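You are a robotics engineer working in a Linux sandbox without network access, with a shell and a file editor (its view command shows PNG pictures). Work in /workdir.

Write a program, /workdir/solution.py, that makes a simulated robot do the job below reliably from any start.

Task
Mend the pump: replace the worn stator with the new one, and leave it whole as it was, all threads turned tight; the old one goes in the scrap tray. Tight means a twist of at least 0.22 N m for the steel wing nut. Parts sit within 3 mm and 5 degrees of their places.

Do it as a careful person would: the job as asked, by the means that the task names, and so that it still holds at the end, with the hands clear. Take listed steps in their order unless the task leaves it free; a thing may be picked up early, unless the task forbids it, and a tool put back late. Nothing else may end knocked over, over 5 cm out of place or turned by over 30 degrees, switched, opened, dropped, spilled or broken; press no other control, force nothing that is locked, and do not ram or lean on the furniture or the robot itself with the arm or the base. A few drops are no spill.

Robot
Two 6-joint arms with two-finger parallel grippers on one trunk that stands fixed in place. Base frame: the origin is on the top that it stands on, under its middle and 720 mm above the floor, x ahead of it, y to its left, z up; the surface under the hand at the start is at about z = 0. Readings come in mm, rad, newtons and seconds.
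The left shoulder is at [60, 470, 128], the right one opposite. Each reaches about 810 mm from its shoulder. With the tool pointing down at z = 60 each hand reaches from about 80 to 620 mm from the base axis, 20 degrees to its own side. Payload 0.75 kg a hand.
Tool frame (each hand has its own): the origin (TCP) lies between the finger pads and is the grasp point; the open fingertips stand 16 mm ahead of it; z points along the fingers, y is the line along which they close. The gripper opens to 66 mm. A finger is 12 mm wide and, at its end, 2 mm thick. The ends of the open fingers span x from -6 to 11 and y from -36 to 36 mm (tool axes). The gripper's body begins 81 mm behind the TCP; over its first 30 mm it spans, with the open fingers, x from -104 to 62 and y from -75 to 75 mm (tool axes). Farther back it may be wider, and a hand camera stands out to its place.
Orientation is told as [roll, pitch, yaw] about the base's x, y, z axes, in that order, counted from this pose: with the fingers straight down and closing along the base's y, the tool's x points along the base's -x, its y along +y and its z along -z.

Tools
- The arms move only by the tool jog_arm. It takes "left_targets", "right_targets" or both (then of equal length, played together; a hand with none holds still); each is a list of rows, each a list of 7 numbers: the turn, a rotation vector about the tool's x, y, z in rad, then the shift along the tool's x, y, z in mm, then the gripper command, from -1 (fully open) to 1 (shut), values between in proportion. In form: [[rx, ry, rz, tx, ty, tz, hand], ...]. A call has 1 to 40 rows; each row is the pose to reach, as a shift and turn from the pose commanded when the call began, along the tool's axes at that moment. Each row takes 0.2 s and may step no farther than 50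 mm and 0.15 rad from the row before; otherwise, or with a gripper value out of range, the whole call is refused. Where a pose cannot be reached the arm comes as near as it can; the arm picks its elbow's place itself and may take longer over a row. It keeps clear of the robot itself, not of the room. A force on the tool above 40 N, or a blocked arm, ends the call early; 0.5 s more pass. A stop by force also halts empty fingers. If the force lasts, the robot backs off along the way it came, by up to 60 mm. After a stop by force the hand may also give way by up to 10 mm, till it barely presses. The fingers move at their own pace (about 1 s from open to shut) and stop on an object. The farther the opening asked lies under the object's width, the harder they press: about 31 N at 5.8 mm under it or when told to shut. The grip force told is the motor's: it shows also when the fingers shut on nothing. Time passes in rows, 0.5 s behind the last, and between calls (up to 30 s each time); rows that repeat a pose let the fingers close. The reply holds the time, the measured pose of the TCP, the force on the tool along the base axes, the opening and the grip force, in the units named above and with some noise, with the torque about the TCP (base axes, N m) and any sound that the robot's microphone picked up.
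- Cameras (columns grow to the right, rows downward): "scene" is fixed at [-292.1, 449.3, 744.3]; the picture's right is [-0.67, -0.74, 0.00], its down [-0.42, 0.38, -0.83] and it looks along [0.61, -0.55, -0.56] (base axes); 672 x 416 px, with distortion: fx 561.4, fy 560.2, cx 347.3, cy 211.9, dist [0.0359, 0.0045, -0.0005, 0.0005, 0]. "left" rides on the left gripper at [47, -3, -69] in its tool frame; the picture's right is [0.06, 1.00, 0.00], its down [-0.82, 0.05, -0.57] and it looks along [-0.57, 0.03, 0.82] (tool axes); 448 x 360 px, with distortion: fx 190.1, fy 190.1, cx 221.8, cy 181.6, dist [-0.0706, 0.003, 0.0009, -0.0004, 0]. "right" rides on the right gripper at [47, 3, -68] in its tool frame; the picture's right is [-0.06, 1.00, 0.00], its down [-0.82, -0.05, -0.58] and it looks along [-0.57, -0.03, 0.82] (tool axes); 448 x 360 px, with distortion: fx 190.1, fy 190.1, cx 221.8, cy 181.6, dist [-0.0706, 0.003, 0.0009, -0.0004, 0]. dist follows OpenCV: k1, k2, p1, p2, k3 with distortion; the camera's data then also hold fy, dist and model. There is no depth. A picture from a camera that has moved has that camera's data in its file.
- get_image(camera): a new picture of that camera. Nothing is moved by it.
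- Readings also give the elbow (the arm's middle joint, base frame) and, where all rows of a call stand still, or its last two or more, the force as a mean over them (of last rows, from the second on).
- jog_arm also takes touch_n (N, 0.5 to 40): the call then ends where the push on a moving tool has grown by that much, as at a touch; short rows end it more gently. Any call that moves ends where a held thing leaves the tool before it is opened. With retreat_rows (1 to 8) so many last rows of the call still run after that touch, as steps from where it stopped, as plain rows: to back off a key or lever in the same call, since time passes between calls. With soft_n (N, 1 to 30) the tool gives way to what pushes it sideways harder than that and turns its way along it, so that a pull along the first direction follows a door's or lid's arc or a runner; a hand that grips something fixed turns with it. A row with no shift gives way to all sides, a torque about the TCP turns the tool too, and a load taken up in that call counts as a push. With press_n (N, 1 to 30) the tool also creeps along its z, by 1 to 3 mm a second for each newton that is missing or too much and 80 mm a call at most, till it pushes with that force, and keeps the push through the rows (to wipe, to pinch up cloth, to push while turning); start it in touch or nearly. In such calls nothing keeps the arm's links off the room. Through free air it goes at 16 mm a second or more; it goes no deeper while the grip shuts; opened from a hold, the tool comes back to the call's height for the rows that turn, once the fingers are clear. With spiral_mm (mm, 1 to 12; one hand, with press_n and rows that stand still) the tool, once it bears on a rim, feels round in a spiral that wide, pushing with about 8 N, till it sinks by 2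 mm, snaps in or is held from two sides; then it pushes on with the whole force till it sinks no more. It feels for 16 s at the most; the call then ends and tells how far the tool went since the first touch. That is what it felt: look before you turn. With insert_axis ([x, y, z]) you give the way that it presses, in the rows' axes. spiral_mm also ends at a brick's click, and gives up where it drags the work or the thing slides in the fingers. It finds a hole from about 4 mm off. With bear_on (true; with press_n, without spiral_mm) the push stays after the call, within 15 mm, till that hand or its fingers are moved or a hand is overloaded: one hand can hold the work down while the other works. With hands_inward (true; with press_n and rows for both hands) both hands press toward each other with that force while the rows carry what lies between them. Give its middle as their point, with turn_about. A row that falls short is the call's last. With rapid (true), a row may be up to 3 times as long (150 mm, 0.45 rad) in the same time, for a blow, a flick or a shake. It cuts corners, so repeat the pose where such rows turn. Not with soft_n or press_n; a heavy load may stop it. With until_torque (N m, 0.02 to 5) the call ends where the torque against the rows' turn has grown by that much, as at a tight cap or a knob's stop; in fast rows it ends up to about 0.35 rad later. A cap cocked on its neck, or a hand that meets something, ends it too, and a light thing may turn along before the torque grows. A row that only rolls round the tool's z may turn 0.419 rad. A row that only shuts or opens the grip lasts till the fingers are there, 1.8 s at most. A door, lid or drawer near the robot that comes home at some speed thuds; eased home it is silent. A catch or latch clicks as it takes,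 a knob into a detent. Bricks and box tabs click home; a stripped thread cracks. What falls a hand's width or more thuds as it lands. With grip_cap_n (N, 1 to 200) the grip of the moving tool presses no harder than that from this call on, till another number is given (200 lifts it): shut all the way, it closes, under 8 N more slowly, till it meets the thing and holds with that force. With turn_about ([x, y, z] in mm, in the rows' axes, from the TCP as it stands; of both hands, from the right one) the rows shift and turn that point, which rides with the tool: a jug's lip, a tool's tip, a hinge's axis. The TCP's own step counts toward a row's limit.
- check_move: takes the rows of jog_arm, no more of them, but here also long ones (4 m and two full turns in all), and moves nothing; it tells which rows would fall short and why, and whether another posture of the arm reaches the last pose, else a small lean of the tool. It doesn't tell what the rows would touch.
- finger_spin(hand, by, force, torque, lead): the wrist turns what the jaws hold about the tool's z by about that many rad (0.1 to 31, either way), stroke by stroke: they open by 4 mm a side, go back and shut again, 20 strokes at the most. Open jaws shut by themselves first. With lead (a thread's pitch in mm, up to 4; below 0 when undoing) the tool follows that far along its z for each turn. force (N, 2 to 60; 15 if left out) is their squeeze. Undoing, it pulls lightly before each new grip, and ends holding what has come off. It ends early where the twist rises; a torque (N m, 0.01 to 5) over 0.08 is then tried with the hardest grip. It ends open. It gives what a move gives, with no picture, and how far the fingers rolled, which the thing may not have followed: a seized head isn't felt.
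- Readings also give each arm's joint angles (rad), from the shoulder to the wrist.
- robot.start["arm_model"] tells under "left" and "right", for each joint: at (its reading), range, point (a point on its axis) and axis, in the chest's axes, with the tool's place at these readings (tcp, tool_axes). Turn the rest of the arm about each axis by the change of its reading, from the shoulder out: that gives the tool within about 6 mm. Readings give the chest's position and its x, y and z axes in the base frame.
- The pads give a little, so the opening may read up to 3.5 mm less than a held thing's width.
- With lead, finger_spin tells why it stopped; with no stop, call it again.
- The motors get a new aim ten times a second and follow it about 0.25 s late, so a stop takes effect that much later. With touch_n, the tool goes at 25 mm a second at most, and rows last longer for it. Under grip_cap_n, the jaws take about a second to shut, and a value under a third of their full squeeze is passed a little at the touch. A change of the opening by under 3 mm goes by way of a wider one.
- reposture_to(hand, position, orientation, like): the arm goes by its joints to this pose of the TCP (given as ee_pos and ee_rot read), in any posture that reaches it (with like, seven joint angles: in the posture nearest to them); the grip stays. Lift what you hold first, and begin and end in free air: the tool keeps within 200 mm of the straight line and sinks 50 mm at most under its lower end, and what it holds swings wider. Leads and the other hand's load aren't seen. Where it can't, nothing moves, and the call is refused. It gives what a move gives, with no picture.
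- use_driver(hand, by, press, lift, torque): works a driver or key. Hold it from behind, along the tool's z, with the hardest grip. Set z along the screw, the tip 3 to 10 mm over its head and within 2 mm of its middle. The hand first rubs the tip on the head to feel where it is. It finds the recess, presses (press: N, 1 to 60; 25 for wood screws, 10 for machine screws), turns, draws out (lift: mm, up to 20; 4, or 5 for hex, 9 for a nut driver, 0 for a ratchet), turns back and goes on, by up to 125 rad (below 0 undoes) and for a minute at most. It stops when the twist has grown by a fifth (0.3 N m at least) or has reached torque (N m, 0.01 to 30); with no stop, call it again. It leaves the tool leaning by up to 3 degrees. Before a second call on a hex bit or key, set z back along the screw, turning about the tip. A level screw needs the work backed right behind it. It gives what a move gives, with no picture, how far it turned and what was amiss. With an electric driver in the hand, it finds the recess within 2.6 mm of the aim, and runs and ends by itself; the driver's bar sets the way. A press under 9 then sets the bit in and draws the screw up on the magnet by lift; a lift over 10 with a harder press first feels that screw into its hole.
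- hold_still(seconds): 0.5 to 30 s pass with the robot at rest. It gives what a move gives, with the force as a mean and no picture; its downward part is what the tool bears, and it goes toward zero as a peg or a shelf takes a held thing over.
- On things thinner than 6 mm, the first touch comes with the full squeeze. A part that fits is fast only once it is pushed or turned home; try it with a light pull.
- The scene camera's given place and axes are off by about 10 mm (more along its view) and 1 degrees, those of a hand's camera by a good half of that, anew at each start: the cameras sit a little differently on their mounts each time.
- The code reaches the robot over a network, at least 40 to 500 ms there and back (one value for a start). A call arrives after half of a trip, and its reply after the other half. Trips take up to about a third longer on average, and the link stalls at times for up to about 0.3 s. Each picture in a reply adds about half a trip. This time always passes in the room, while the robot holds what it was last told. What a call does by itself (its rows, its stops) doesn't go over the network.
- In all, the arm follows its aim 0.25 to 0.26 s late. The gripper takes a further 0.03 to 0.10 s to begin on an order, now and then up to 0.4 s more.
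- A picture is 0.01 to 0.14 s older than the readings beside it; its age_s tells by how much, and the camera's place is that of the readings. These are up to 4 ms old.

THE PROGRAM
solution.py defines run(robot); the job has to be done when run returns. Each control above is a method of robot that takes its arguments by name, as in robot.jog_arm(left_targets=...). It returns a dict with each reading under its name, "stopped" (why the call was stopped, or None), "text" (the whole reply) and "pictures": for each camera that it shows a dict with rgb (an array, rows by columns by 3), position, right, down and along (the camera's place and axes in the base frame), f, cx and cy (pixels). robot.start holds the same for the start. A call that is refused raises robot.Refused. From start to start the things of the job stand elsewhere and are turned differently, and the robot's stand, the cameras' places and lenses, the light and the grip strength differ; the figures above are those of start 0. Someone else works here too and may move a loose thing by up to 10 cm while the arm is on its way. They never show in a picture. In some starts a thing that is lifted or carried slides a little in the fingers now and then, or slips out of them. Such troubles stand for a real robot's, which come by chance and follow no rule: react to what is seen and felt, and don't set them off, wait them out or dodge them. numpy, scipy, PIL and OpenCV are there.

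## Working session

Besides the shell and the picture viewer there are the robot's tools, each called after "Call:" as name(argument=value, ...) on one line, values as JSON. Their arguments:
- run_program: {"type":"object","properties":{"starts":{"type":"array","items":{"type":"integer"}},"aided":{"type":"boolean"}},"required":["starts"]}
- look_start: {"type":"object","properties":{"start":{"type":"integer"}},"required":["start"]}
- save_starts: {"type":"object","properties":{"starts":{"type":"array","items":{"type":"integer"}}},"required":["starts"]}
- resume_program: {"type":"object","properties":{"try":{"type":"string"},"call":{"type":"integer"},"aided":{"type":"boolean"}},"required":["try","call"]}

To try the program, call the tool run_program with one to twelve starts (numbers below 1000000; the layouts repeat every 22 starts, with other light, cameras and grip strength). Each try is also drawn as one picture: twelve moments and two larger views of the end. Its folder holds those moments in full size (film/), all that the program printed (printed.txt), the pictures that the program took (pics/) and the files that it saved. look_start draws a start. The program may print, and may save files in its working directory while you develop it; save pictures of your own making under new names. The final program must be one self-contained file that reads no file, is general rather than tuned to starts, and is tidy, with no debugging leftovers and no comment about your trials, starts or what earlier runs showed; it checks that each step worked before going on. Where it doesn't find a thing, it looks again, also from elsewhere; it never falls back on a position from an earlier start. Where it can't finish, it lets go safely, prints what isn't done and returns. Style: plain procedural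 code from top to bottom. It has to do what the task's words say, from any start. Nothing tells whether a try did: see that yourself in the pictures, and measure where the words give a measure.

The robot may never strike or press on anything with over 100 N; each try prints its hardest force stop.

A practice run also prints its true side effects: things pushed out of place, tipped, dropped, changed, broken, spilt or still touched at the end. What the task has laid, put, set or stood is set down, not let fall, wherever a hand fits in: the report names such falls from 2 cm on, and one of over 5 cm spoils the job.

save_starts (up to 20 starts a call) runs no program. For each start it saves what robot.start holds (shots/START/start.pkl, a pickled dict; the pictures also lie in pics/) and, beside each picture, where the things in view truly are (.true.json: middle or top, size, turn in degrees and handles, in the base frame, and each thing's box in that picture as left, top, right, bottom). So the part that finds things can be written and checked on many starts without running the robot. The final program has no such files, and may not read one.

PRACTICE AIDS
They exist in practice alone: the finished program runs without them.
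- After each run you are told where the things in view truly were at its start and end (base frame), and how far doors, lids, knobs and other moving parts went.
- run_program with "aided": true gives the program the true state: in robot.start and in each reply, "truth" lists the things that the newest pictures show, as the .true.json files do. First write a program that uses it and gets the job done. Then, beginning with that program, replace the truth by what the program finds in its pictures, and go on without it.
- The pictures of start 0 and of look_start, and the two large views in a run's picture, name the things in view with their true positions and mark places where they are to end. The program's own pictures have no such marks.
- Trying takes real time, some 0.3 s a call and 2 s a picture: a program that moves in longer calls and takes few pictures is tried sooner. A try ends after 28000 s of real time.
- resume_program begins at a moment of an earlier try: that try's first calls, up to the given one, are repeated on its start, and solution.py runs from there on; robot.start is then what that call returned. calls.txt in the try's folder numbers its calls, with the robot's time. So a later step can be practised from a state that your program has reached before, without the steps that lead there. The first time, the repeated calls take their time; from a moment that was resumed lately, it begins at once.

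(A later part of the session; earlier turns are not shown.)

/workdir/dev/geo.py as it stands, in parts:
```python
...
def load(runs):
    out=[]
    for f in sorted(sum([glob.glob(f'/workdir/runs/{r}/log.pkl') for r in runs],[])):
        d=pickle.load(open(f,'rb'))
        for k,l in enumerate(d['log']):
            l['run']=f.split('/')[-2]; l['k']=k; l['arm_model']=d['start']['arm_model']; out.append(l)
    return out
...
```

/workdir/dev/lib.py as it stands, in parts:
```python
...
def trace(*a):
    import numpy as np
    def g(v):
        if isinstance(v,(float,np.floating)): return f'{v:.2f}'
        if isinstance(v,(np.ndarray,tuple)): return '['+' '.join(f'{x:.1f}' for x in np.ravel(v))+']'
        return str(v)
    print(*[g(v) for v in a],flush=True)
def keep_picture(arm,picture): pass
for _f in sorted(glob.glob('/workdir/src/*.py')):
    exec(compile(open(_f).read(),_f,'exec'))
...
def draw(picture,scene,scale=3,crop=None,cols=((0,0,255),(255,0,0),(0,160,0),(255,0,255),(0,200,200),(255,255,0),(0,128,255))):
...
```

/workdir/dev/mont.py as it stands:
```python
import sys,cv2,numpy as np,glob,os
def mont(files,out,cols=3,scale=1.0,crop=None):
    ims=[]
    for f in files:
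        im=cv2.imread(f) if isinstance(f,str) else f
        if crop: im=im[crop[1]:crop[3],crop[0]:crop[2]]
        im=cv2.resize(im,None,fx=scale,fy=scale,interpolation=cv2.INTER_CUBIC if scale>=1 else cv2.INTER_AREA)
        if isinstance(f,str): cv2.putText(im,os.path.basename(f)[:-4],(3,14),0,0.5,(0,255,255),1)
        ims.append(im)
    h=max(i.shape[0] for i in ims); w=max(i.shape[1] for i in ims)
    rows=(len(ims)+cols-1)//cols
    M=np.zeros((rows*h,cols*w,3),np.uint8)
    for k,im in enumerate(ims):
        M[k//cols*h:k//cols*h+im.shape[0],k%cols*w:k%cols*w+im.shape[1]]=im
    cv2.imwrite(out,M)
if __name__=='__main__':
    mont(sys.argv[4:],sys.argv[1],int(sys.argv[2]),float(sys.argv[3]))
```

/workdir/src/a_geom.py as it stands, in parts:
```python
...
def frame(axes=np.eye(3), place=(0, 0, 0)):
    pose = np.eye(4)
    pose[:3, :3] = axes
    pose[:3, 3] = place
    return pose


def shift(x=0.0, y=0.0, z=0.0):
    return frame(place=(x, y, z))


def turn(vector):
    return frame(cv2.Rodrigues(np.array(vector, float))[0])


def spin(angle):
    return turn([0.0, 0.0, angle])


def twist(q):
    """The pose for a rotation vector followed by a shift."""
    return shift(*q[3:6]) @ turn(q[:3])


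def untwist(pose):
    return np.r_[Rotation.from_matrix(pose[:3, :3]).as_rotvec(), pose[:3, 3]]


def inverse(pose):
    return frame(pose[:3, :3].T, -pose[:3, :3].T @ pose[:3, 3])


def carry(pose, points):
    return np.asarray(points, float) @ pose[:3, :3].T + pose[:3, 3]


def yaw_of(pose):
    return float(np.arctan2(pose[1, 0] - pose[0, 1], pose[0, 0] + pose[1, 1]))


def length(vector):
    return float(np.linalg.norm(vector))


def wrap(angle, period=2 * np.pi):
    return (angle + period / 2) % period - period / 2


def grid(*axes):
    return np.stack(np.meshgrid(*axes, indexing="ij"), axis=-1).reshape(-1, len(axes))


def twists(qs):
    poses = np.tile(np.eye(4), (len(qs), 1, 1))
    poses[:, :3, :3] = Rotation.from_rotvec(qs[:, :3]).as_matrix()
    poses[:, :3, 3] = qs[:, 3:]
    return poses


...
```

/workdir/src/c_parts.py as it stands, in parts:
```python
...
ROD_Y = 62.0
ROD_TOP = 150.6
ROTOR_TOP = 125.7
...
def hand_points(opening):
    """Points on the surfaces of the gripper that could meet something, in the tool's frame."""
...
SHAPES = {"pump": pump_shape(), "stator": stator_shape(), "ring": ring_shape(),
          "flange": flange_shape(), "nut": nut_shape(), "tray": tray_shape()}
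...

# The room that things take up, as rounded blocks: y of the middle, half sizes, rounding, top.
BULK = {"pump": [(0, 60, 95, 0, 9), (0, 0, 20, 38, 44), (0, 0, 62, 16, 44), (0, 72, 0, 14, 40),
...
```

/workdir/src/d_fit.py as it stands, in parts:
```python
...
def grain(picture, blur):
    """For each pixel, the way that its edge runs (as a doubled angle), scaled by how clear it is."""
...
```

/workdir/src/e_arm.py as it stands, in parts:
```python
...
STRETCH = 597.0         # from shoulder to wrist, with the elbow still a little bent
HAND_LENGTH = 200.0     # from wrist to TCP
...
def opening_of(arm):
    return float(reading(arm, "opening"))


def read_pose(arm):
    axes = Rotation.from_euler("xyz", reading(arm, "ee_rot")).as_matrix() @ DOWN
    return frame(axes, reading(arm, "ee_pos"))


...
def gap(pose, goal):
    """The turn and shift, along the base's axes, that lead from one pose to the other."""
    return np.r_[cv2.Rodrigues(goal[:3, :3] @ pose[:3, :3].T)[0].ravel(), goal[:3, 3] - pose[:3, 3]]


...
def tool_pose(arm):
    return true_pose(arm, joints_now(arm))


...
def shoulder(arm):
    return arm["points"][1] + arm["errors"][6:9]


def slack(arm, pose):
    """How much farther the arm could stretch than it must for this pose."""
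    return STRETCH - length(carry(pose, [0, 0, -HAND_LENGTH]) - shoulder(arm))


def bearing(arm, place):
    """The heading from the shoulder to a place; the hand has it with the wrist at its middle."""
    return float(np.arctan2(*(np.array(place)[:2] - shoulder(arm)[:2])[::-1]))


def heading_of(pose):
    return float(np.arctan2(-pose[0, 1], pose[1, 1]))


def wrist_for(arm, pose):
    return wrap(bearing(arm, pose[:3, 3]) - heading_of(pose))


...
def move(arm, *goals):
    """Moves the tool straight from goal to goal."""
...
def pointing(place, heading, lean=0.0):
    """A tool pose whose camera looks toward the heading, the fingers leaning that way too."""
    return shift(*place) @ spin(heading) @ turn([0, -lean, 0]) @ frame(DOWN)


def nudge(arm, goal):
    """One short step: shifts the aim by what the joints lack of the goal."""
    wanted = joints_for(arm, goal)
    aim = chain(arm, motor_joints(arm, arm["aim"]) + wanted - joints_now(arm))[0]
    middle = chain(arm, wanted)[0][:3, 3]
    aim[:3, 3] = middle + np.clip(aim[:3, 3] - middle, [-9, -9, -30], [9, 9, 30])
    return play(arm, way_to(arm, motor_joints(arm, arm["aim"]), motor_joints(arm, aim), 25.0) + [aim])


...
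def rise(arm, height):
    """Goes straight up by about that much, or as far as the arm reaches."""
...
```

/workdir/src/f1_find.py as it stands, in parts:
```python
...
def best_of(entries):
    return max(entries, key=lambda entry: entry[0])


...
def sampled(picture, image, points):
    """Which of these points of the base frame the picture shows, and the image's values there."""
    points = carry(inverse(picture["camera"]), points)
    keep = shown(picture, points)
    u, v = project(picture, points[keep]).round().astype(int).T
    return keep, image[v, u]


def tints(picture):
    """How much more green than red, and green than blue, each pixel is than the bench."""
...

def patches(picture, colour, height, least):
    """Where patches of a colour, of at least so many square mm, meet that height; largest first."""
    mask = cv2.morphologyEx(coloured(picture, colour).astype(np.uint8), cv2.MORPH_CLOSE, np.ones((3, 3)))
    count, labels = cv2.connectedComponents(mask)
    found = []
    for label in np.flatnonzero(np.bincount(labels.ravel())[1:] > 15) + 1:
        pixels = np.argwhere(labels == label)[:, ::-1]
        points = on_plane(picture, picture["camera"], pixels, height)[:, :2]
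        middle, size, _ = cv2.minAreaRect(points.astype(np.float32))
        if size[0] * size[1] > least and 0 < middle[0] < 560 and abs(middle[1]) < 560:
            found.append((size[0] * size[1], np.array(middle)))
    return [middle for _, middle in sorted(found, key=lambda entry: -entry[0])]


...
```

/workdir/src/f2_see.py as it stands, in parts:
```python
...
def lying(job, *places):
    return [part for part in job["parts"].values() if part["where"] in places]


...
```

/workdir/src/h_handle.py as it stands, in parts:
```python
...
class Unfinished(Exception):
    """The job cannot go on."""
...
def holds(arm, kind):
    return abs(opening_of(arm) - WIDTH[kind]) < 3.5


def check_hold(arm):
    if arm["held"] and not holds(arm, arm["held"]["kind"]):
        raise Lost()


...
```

View /tmp/n.png

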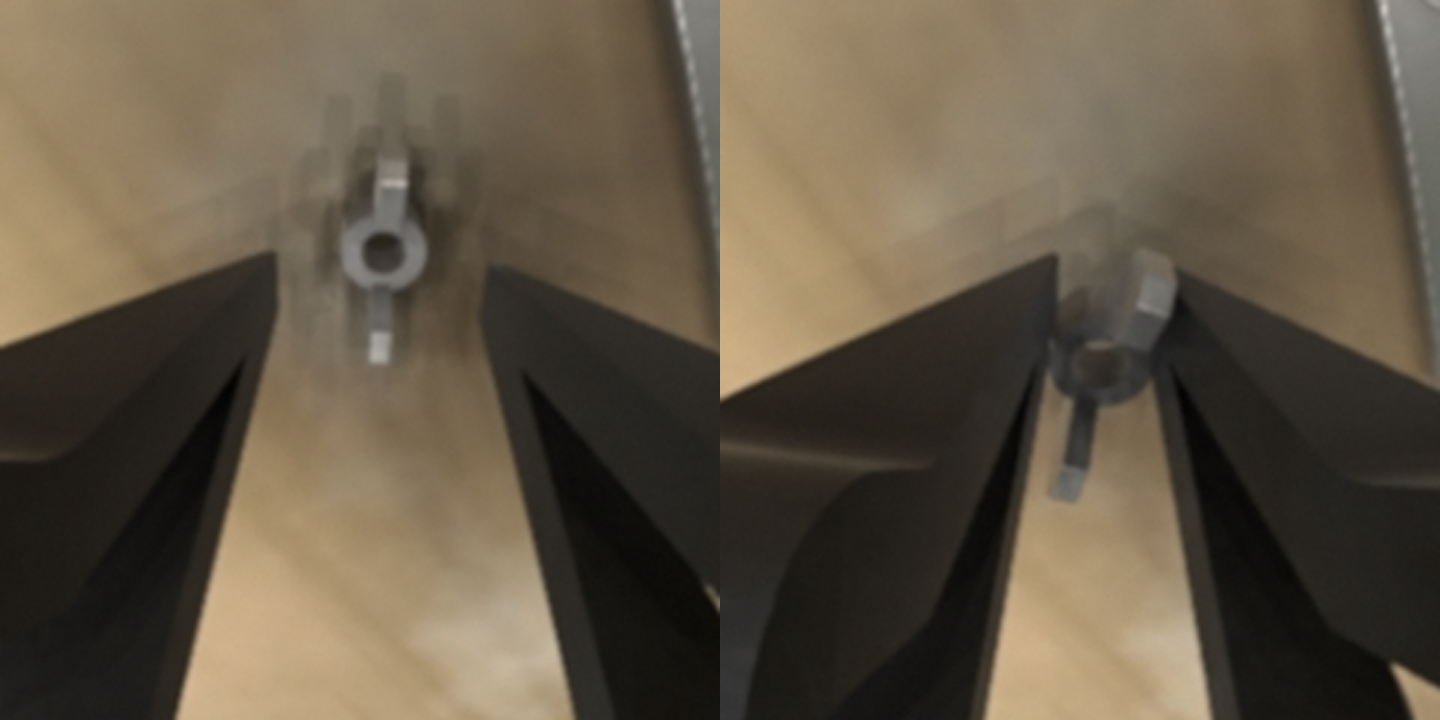

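```bash
cd /workdir; cat > /tmp/t5.py <<'E'
import os; os.environ['OPENBLAS_NUM_THREADS']='1'
exec(open('/workdir/dev/lib.py').read())
PL=pickle.load(open(f'/workdir/runs/021_start2/pl.pkl','rb'))
l=PL[-1]; p=dict(l['pic']); body=SHAPES['nut']; M=l['mount']
res=[]
for x in (-6,-3,0):
  for tilt in (-0.3,-0.15,0,0.15):
    for yaw in (-0.4,-0.25,-0.1):
        h=l['hold'].copy(); h[:3,3]=[x,0,20]; h=shift(0,0,14)@turn([0,tilt,0])@shift(0,0,-14)@h@spin(yaw); st=inverse(M)@h
        q,m=fit([p],lambda q:[[(body,st@twist(q))]],(0.1,0.03,0.3,3,3,3))
        hh=M@st@twist(q); res.append((m[0][1],hh,m[0][0]))
res.sort(key=lambda e:-e[0])
for m,h,n in res[:10]: print(round(m,2),n,h[:3,3],np.degrees(untwist(inverse(l['hold'])@h)[:3]))
ims=[draw(p,[(body,inverse(M)@h)],6,crop=(600,700)) for m,h,n in (res[0],res[4])]
b=p['rgb'].copy(); b[p['blind']]//=2; ims.append(draw(dict(p,rgb=(255*(b/255.)**0.6).astype(np.uint8)),[(body,inverse(M)@res[0][1])],6,crop=(600,700),cols=((0,0,255),)))
cv2.imwrite('/tmp/n.png',np.hstack(ims))
E
python3 /tmp/t5.py
```

```text
0.69 78 [-5.5  -0.15 20.69] [ -1.37   0.16 -14.89]
0.69 76 [-4.19 -0.02 19.51] [  0.67   0.31 -15.56]
0.69 77 [-5.43 -0.09 20.64] [ -0.96   0.37 -15.47]
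0.69 76 [-4.21 -0.02 19.53] [  0.62   0.32 -15.6 ]
0.65 74 [-2.45 -0.26 18.02] [  4.22   1.69 -16.02]
0.64 75 [-2.73 -0.34 18.24] [  4.75   1.1  -14.52]
0.61 74 [-4.76 -0.08 20.05] [  5.67   1.25 -15.54]
0.59 81 [-5.76  0.3  20.6 ] [ -4.77  -1.15 -15.44]
0.59 73 [-5.04  0.05 21.22] [  6.94   1.24 -15.46]
0.58 80 [-6.04  0.53 20.73] [ -5.11  -1.54 -15.97]
```

View /tmp/n.png

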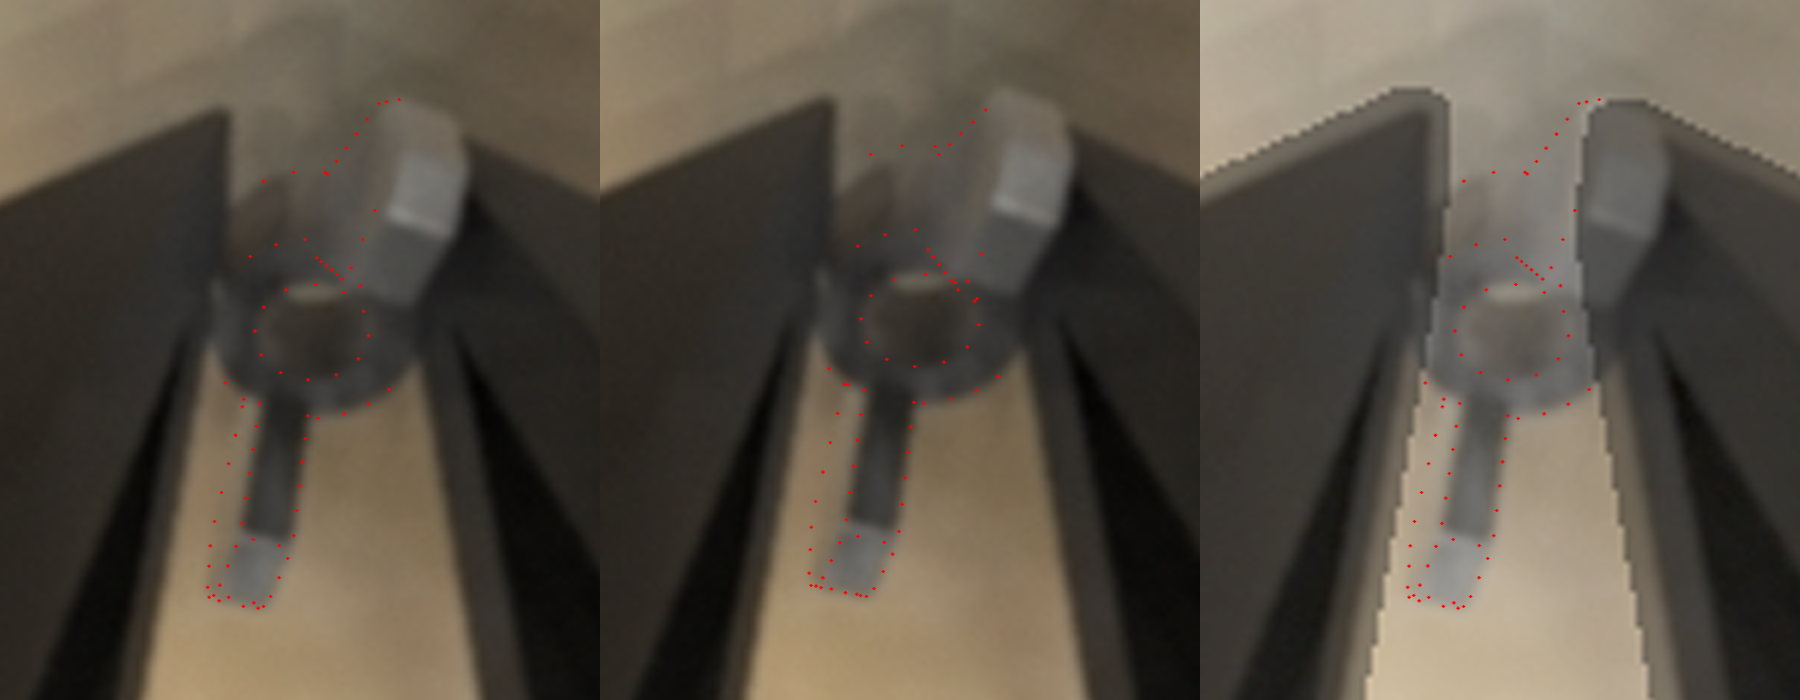

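```bash
cd /workdir; cat > /tmp/t6.py <<'E'
import os; os.environ['OPENBLAS_NUM_THREADS']='1'
exec(open('/workdir/dev/lib.py').read())
ims=[]
for run in ('020_start0','020_start2'):
    PL=pickle.load(open(f'/workdir/runs/{run}/pl.pkl','rb'))
    xs,ys=np.arange(-240,301,10),np.arange(-360,361,10)
    spots=carry(PL[0]['pump'],grid(xs,ys,[0])); bare=np.zeros(len(spots),bool); seen=bare.copy(); col=np.zeros((len(spots),3),np.uint8)
    for l in PL[:8]:
        p=dict(l['pic'])
        plain=(np.abs(tints(p)).max(axis=2)<0.14)&(cv2.dilate(np.linalg.norm(grain(p,1.0),axis=2),np.ones((5,5)))<0.4)
        keep,b=sampled(p,plain,spots); bare[keep]|=b; seen|=keep
        col[keep]=sampled(p,p['rgb'],spots)[1]
        if l is PL[4] or l is PL[0]:
            im=p['rgb'][:,:,::-1].copy(); im[~plain,2]=255; ims.append(cv2.resize(im,(560,450)))
    m=np.where(bare[:,None],[255,255,255],np.where(seen[:,None],[0,0,255],[90,90,90])).astype(np.uint8).reshape(len(xs),len(ys),3)[::-1,::-1]
    ims.append(cv2.resize(m,(560,450),interpolation=cv2.INTER_NEAREST))
cv2.imwrite('/tmp/n.png',np.vstack([np.hstack(ims[:3]),np.hstack(ims[3:])]))
E
python3 /tmp/t6.py; python3 - <<'E'
import json
for s in range(22):
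    for c in ('scene','right'):
        t=[e for e in json.load(open(f'/workdir/shots/{s}/pics/000_{c}.true.json'))['things'] if 'leaf' in e['name']]
        if t: print(s,{k:v for k,v in t[0].items() if k in('centre','size','yaw','tilt','foot_top_z')}); break
E
```

```text
3 {'centre': [602.0, -398.0, 133.0], 'size': [420.0, 193.0, 265.0], 'yaw': -86.0, 'tilt': 0, 'foot_top_z': [0.0, 265.0]}
17 {'centre': [549.0, -422.0, 133.0], 'size': [420.0, 193.0, 265.0], 'yaw': -99.0, 'tilt': 0, 'foot_top_z': [0.0, 265.0]}
```

View /tmp/n.png

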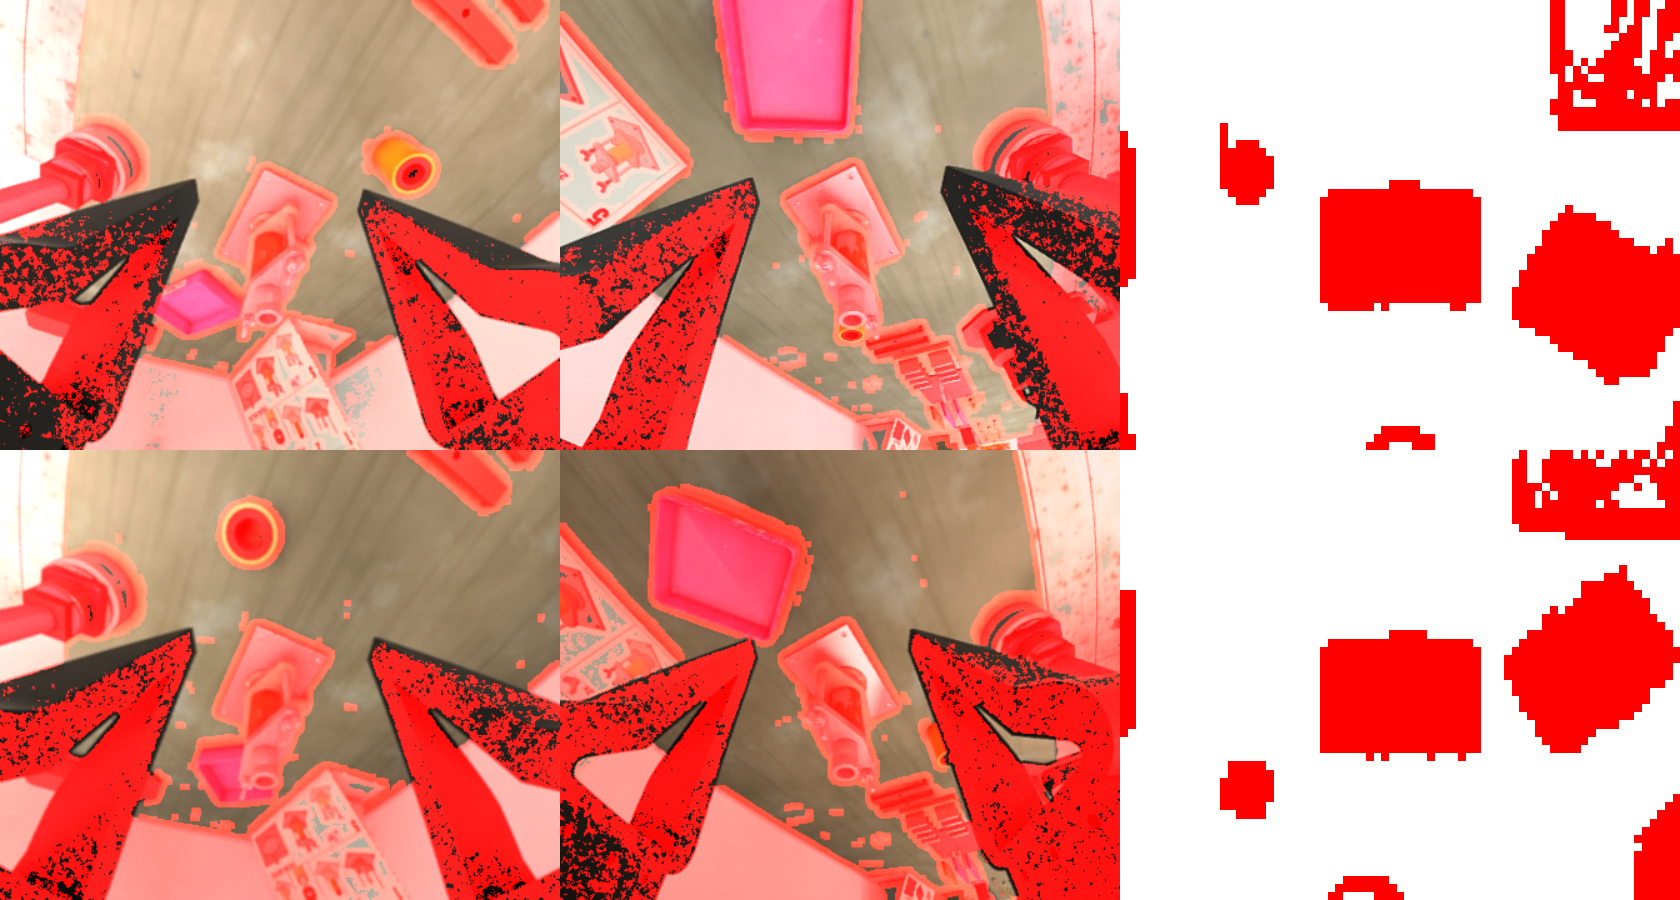

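```bash
cd /workdir; python3 - <<'E'
def sub(f,a,b):
    f='/workdir/src/'+f; s=open(f).read(); assert a in s,(f,a); open(f,'w').write(s.replace(a,b))
s=open('src/c_parts.py').read(); i=s.index('# The room that things take up')
open('src/c_parts.py','w').write(s[:i]+'''# The room that things take up, as rounded blocks: middle, half sizes, rounding, top.
BULK = {"pump": [(0, 0, 60, 95, 0, 9), (0, 0, 0, 20, 38, 44), (0, 0, 0, 62, 16, 44), (0, 0, 72, 0, 14, 40),
                 (0, 0, 0, 0, 14, ROTOR_TOP), (0, -ROD_Y, 0, 0, 4, ROD_TOP), (0, ROD_Y, 0, 0, 4, ROD_TOP)],
        "stator": [(0, 0, 0, 0, 26, 72)], "ring": [(0, 0, 0, 0, 26, 12)], "nut": [(0, 0, 0, 12, 8, 23)],
        "flange": [(0, 0, 0, 62, 14, 12), (0, 0, 0, 14, 26, 12), (0, 0, 0, 0, 16, 51)],
        "tray": [(0, 0, 76, 61, 0, 4), (-76, 0, 0, 61, 3, 40), (76, 0, 0, 61, 3, 40),
                 (0, -61, 76, 0, 3, 40), (0, 61, 76, 0, 3, 40)],
        "trunk": [(0, 0, 0, 0, 62, 40), (0, 0, 0, 0, 45, 110), (0, 0, 0, 0, 28, 600)]}
''')
sub('e_arm.py','[-9, -9, -30], [9, 9, 30]','[-9, -9, -30], [9, 9, 40]')
sub('f1_find.py','''def patches(''','''def bare(picture):
    """The pixels that show plain bench."""
    edgy = cv2.dilate(np.linalg.norm(grain(picture, 1.0), axis=2), np.ones((5, 5)))
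    return (np.abs(tints(picture)).max(axis=2) < 0.14) & (edgy < 0.4)


def patches(''')
E
cat > src/g_room.py <<'E'
# ---------------------------------------------------------------- room to move

SAG = 10.0          # how far below its goal a travelling hand may hang
DROOP = {"stator": 16.0, "flange": 10.0, "ring": 2.0, "nut": 0.0}    # what a load adds at full reach
WRIST_LIMIT = 2.6


def blocks(job, without=None):
    """The rounded blocks that stand on the bench, apart from those of one part."""
    trunk = shift(*np.mean([arm["errors"][6:8] for arm in job["arms"]], axis=0))
    things = [("trunk", trunk), ("pump", job["pump"])] + [
        (p["kind"], p["pose"]) for p in lying(job, "pump", "bench") if p is not without]
    return [(inverse(pose @ shift(x, y)), *sizes) for kind, pose in things for x, y, *sizes in BULK[kind]]


def room(poses, points, obstacles, sag=0.0):
    """For each pose, the least distance between the points that ride on it and the obstacles."""
    poses = np.array(poses, np.float32)
    least = np.full(len(poses), np.inf)
    for back, half_x, half_y, rounding, top in obstacles:
        local = back.astype(np.float32) @ poses
        x, y, z = (local[:, :3, :3] @ points.T.astype(np.float32) + local[:, :3, 3:]).transpose(1, 0, 2)
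        beside = np.hypot(np.maximum(np.abs(x) - half_x, 0), np.maximum(np.abs(y) - half_y, 0)) - rounding
        above = z - top - sag
        apart = np.hypot(np.maximum(beside, 0), np.maximum(above, 0)) + np.minimum(np.maximum(beside, above), 0)
        least = np.minimum(least, apart.min(axis=1))
    return least


def part_points(kind):
    return SHAPES[kind]["edges"][::3, :3]


def droop(arm, pose):
    """How much lower the hand hangs at this pose for what it holds."""
    reach = length(pose[:2, 3] - shoulder(arm)[:2]) / 600
    return DROOP[arm["held"]["kind"]] * reach ** 2 if arm["held"] else 0.0


def halfway(arm, start, end, t):
    """The pose at the share t of the way, with the wrist kept within its range."""
    sweep = (wrap(bearing(arm, end[:3, 3]) - bearing(arm, start[:3, 3]))
             - wrist_for(arm, end) + wrist_for(arm, start))
    swing = untwist(inverse(spin(sweep) @ start) @ end)[:3]
    return frame((spin(sweep * t) @ start @ turn(swing * t))[:3, :3], start[:3, 3] + t * (end[:3, 3] - start[:3, 3]))


def raised(arm, pose, height):
    """The pose lifted to that height, or as near to it as the arm reaches."""
    joint = carry(pose, [0, 0, -HAND_LENGTH]) - shoulder(arm)
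    headroom = np.sqrt(max(STRETCH ** 2 - length(joint[:2]) ** 2, 0)) - joint[2] - droop(arm, pose)
    return shift(z=max(min(height - pose[2, 3], headroom), 0)) @ pose


def spans_of(stops):
    return [length(b[:3, 3] - a[:3, 3]) + 60 * length(gap(a, b)[:3]) for a, b in zip(stops, stops[1:])]


def route_cost(arm, stops, points, obstacles):
    """The length of a route, each bit counting the more the tighter, lower or farther out it is."""
    poses, spans = [], []
    for start, end, span in zip(stops, stops[1:], spans_of(stops)):
        count = int(span / 18) + 1
        poses += [halfway(arm, start, end, (k + 0.5) / count) for k in range(count)]
        spans += [span / count] * count
    tight = np.maximum(28 - room(poses, points, obstacles, SAG), 0)
    low = np.maximum(95 - np.array([carry(pose, points)[:, 2].min() for pose in poses]), 0)
    far = np.maximum([-slack(arm, shift(z=droop(arm, pose)) @ pose) for pose in poses], 0)
    return float(spans @ (1 + (tight / 8) ** 3 + low / 8 + far ** 2))


def best_route(arm, goal):
    """The stops of a way to the goal that keeps the hand, with what it holds, clear of things."""
    job, start = arm["job"], tool_pose(arm)
    points, obstacles = hand_points(opening_of(arm)), blocks(job)
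    if arm["held"]:
        points = np.vstack([points, carry(arm["hold"], part_points(arm["held"]["kind"]))])
    routes = [[start, goal]]
    for height in range(120, 301, 35):
        first, last = raised(arm, start, height), raised(arm, goal, height)
        routes.append([start, first, last, goal])
        for place in carry(job["pump"], grid([-125, 125], [-110, 0, 110], [0])):
            middle = frame(halfway(arm, first, last, 0.5)[:3, :3], place)
            routes.append([start, first, raised(arm, middle, height), last, goal])
    best = (np.inf, None)
    for stops in routes:
        if sum(spans_of(stops)) < best[0]:
            best = min(best, (route_cost(arm, stops, points, obstacles), stops), key=lambda entry: entry[0])
    trace('    travel', arm['name'], *[s[:3, 3] for s in best[1]], 'head', np.degrees(heading_of(goal)), 'room', min(room([halfway(arm, a, b, t) for a, b in zip(best[1], best[1][1:]) for t in np.linspace(0, 1, 20)], points, obstacles)), 'slack', slack(arm, goal))  #dev
    return best[1]


def steer(arm, goal):
    for _ in range(3):
        stops = best_route(arm, goal)
        stopped = move(arm, *[shift(z=5 + droop(arm, b)) @ b for a, b in zip(stops, stops[1:])
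                              if length(gap(a, b)) > 0.01])
        trace('      arrived', stopped, gap(goal, tool_pose(arm))[3:], 'aim-read', gap(read_pose(arm), arm['aim'])[3:], 'droop', droop(arm, goal))  #dev
        check_hold(arm)
        if not stopped:
            return
        rise(arm, 25)
    raise Unfinished(f"the {arm['name']} arm's way is blocked")


def resting_pose(arm):
    return pointing(arm["points"][1] + [170, -170 * arm["side"], 170], -1.2 * arm["side"])


def travel(arm, goal):
    """Steers a hand to the goal, after the other has made way."""
    other, arm["job"]["working"] = arm["job"]["working"], arm
    if other is not None and other is not arm:
        steer(other, resting_pose(other))
    steer(arm, goal)


def ease(arm, poses, opening, lift, without=None):
    """How well these tool poses suit: room round the fingers, reach to spare when raised by lift,
    and a wrist near its middle."""
    wrists = np.abs([wrist_for(arm, pose) for pose in poses])
    spare = np.array([slack(arm, shift(z=lift) @ pose) for pose in poses])
    return (np.minimum(room(poses, hand_points(opening), blocks(arm["job"], without)), 22)
            - 1.5 * wrists - 100 * (wrists > WRIST_LIMIT) + 3 * np.minimum(spare, 0) + 0.2 * np.minimum(spare, 25))


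def parking_place(arm, taker):
    """A bare spot near the pump where the held part can be set down for the taker to pick up."""
    job, kind, to_tool = arm["job"], arm["held"]["kind"], inverse(arm["hold"])
    spots = twists(grid([0], [0], [0], np.arange(-180, 181, 12), np.arange(-240, 241, 12), [0]))
    obstacles, found = blocks(job), []
    for yaw in np.arange(12) * np.pi / 6:
        places = job["pump"] @ spots @ spin(yaw)
        reach = np.array([[slack(a, pose) for a in (arm, taker)] for pose in shift(z=70) @ places @ to_tool])
        places = places[np.all((reach > 0) & (reach < 280), axis=1)]
        free = room(places, part_points(kind)[::3], obstacles)
        apart = np.linalg.norm(places[:, None, :2, 3] - job["clutter"][:, :2], axis=2).min(axis=1, initial=130)
        scores = (np.minimum(free, 45) + 0.5 * apart - 100 * (free < 12)
                  - 0.12 * np.linalg.norm(places[:, :2, 3] - job["pump"][:2, 3], axis=1))
        chosen = np.argsort(-scores)[:100]
        hands = places[chosen] @ to_tool
        askew = wrap(yaw_of(arm["hold"] @ frame(DOWN)) + np.pi / 2, np.pi) if kind == "nut" else 0.0
        scores = scores[chosen] + np.min([ease(arm, hands @ spin(t), APPROACH[kind], 70) for t in {0.0, askew}], axis=0)
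        found += zip(scores, places[chosen])
    score, place = best_of(found + [(0.0, None)])
    if place is None:
        raise Unfinished(f"there is no room to set the {arm['held']['name']} down")
    trace('    parking', score, place[:3, 3], np.degrees(yaw_of(place)), 'askew', askew)  #dev
    return place
E
python3 - <<'E'
exec(open('/workdir/dev/lib.py').read())
# check the sign of askew
tool=pointing([0,0,0],0.3); nut=spin(0.3+np.pi/2-0.42); hold=inverse(tool)@nut
a=wrap(yaw_of(hold@frame(DOWN))+np.pi/2,np.pi); print(a, heading_of(tool@spin(a)), wrap(yaw_of(nut)-np.pi/2))
E
```

```text
0.41999999999999993 -0.11999999999999993 -0.1200000000000001
```

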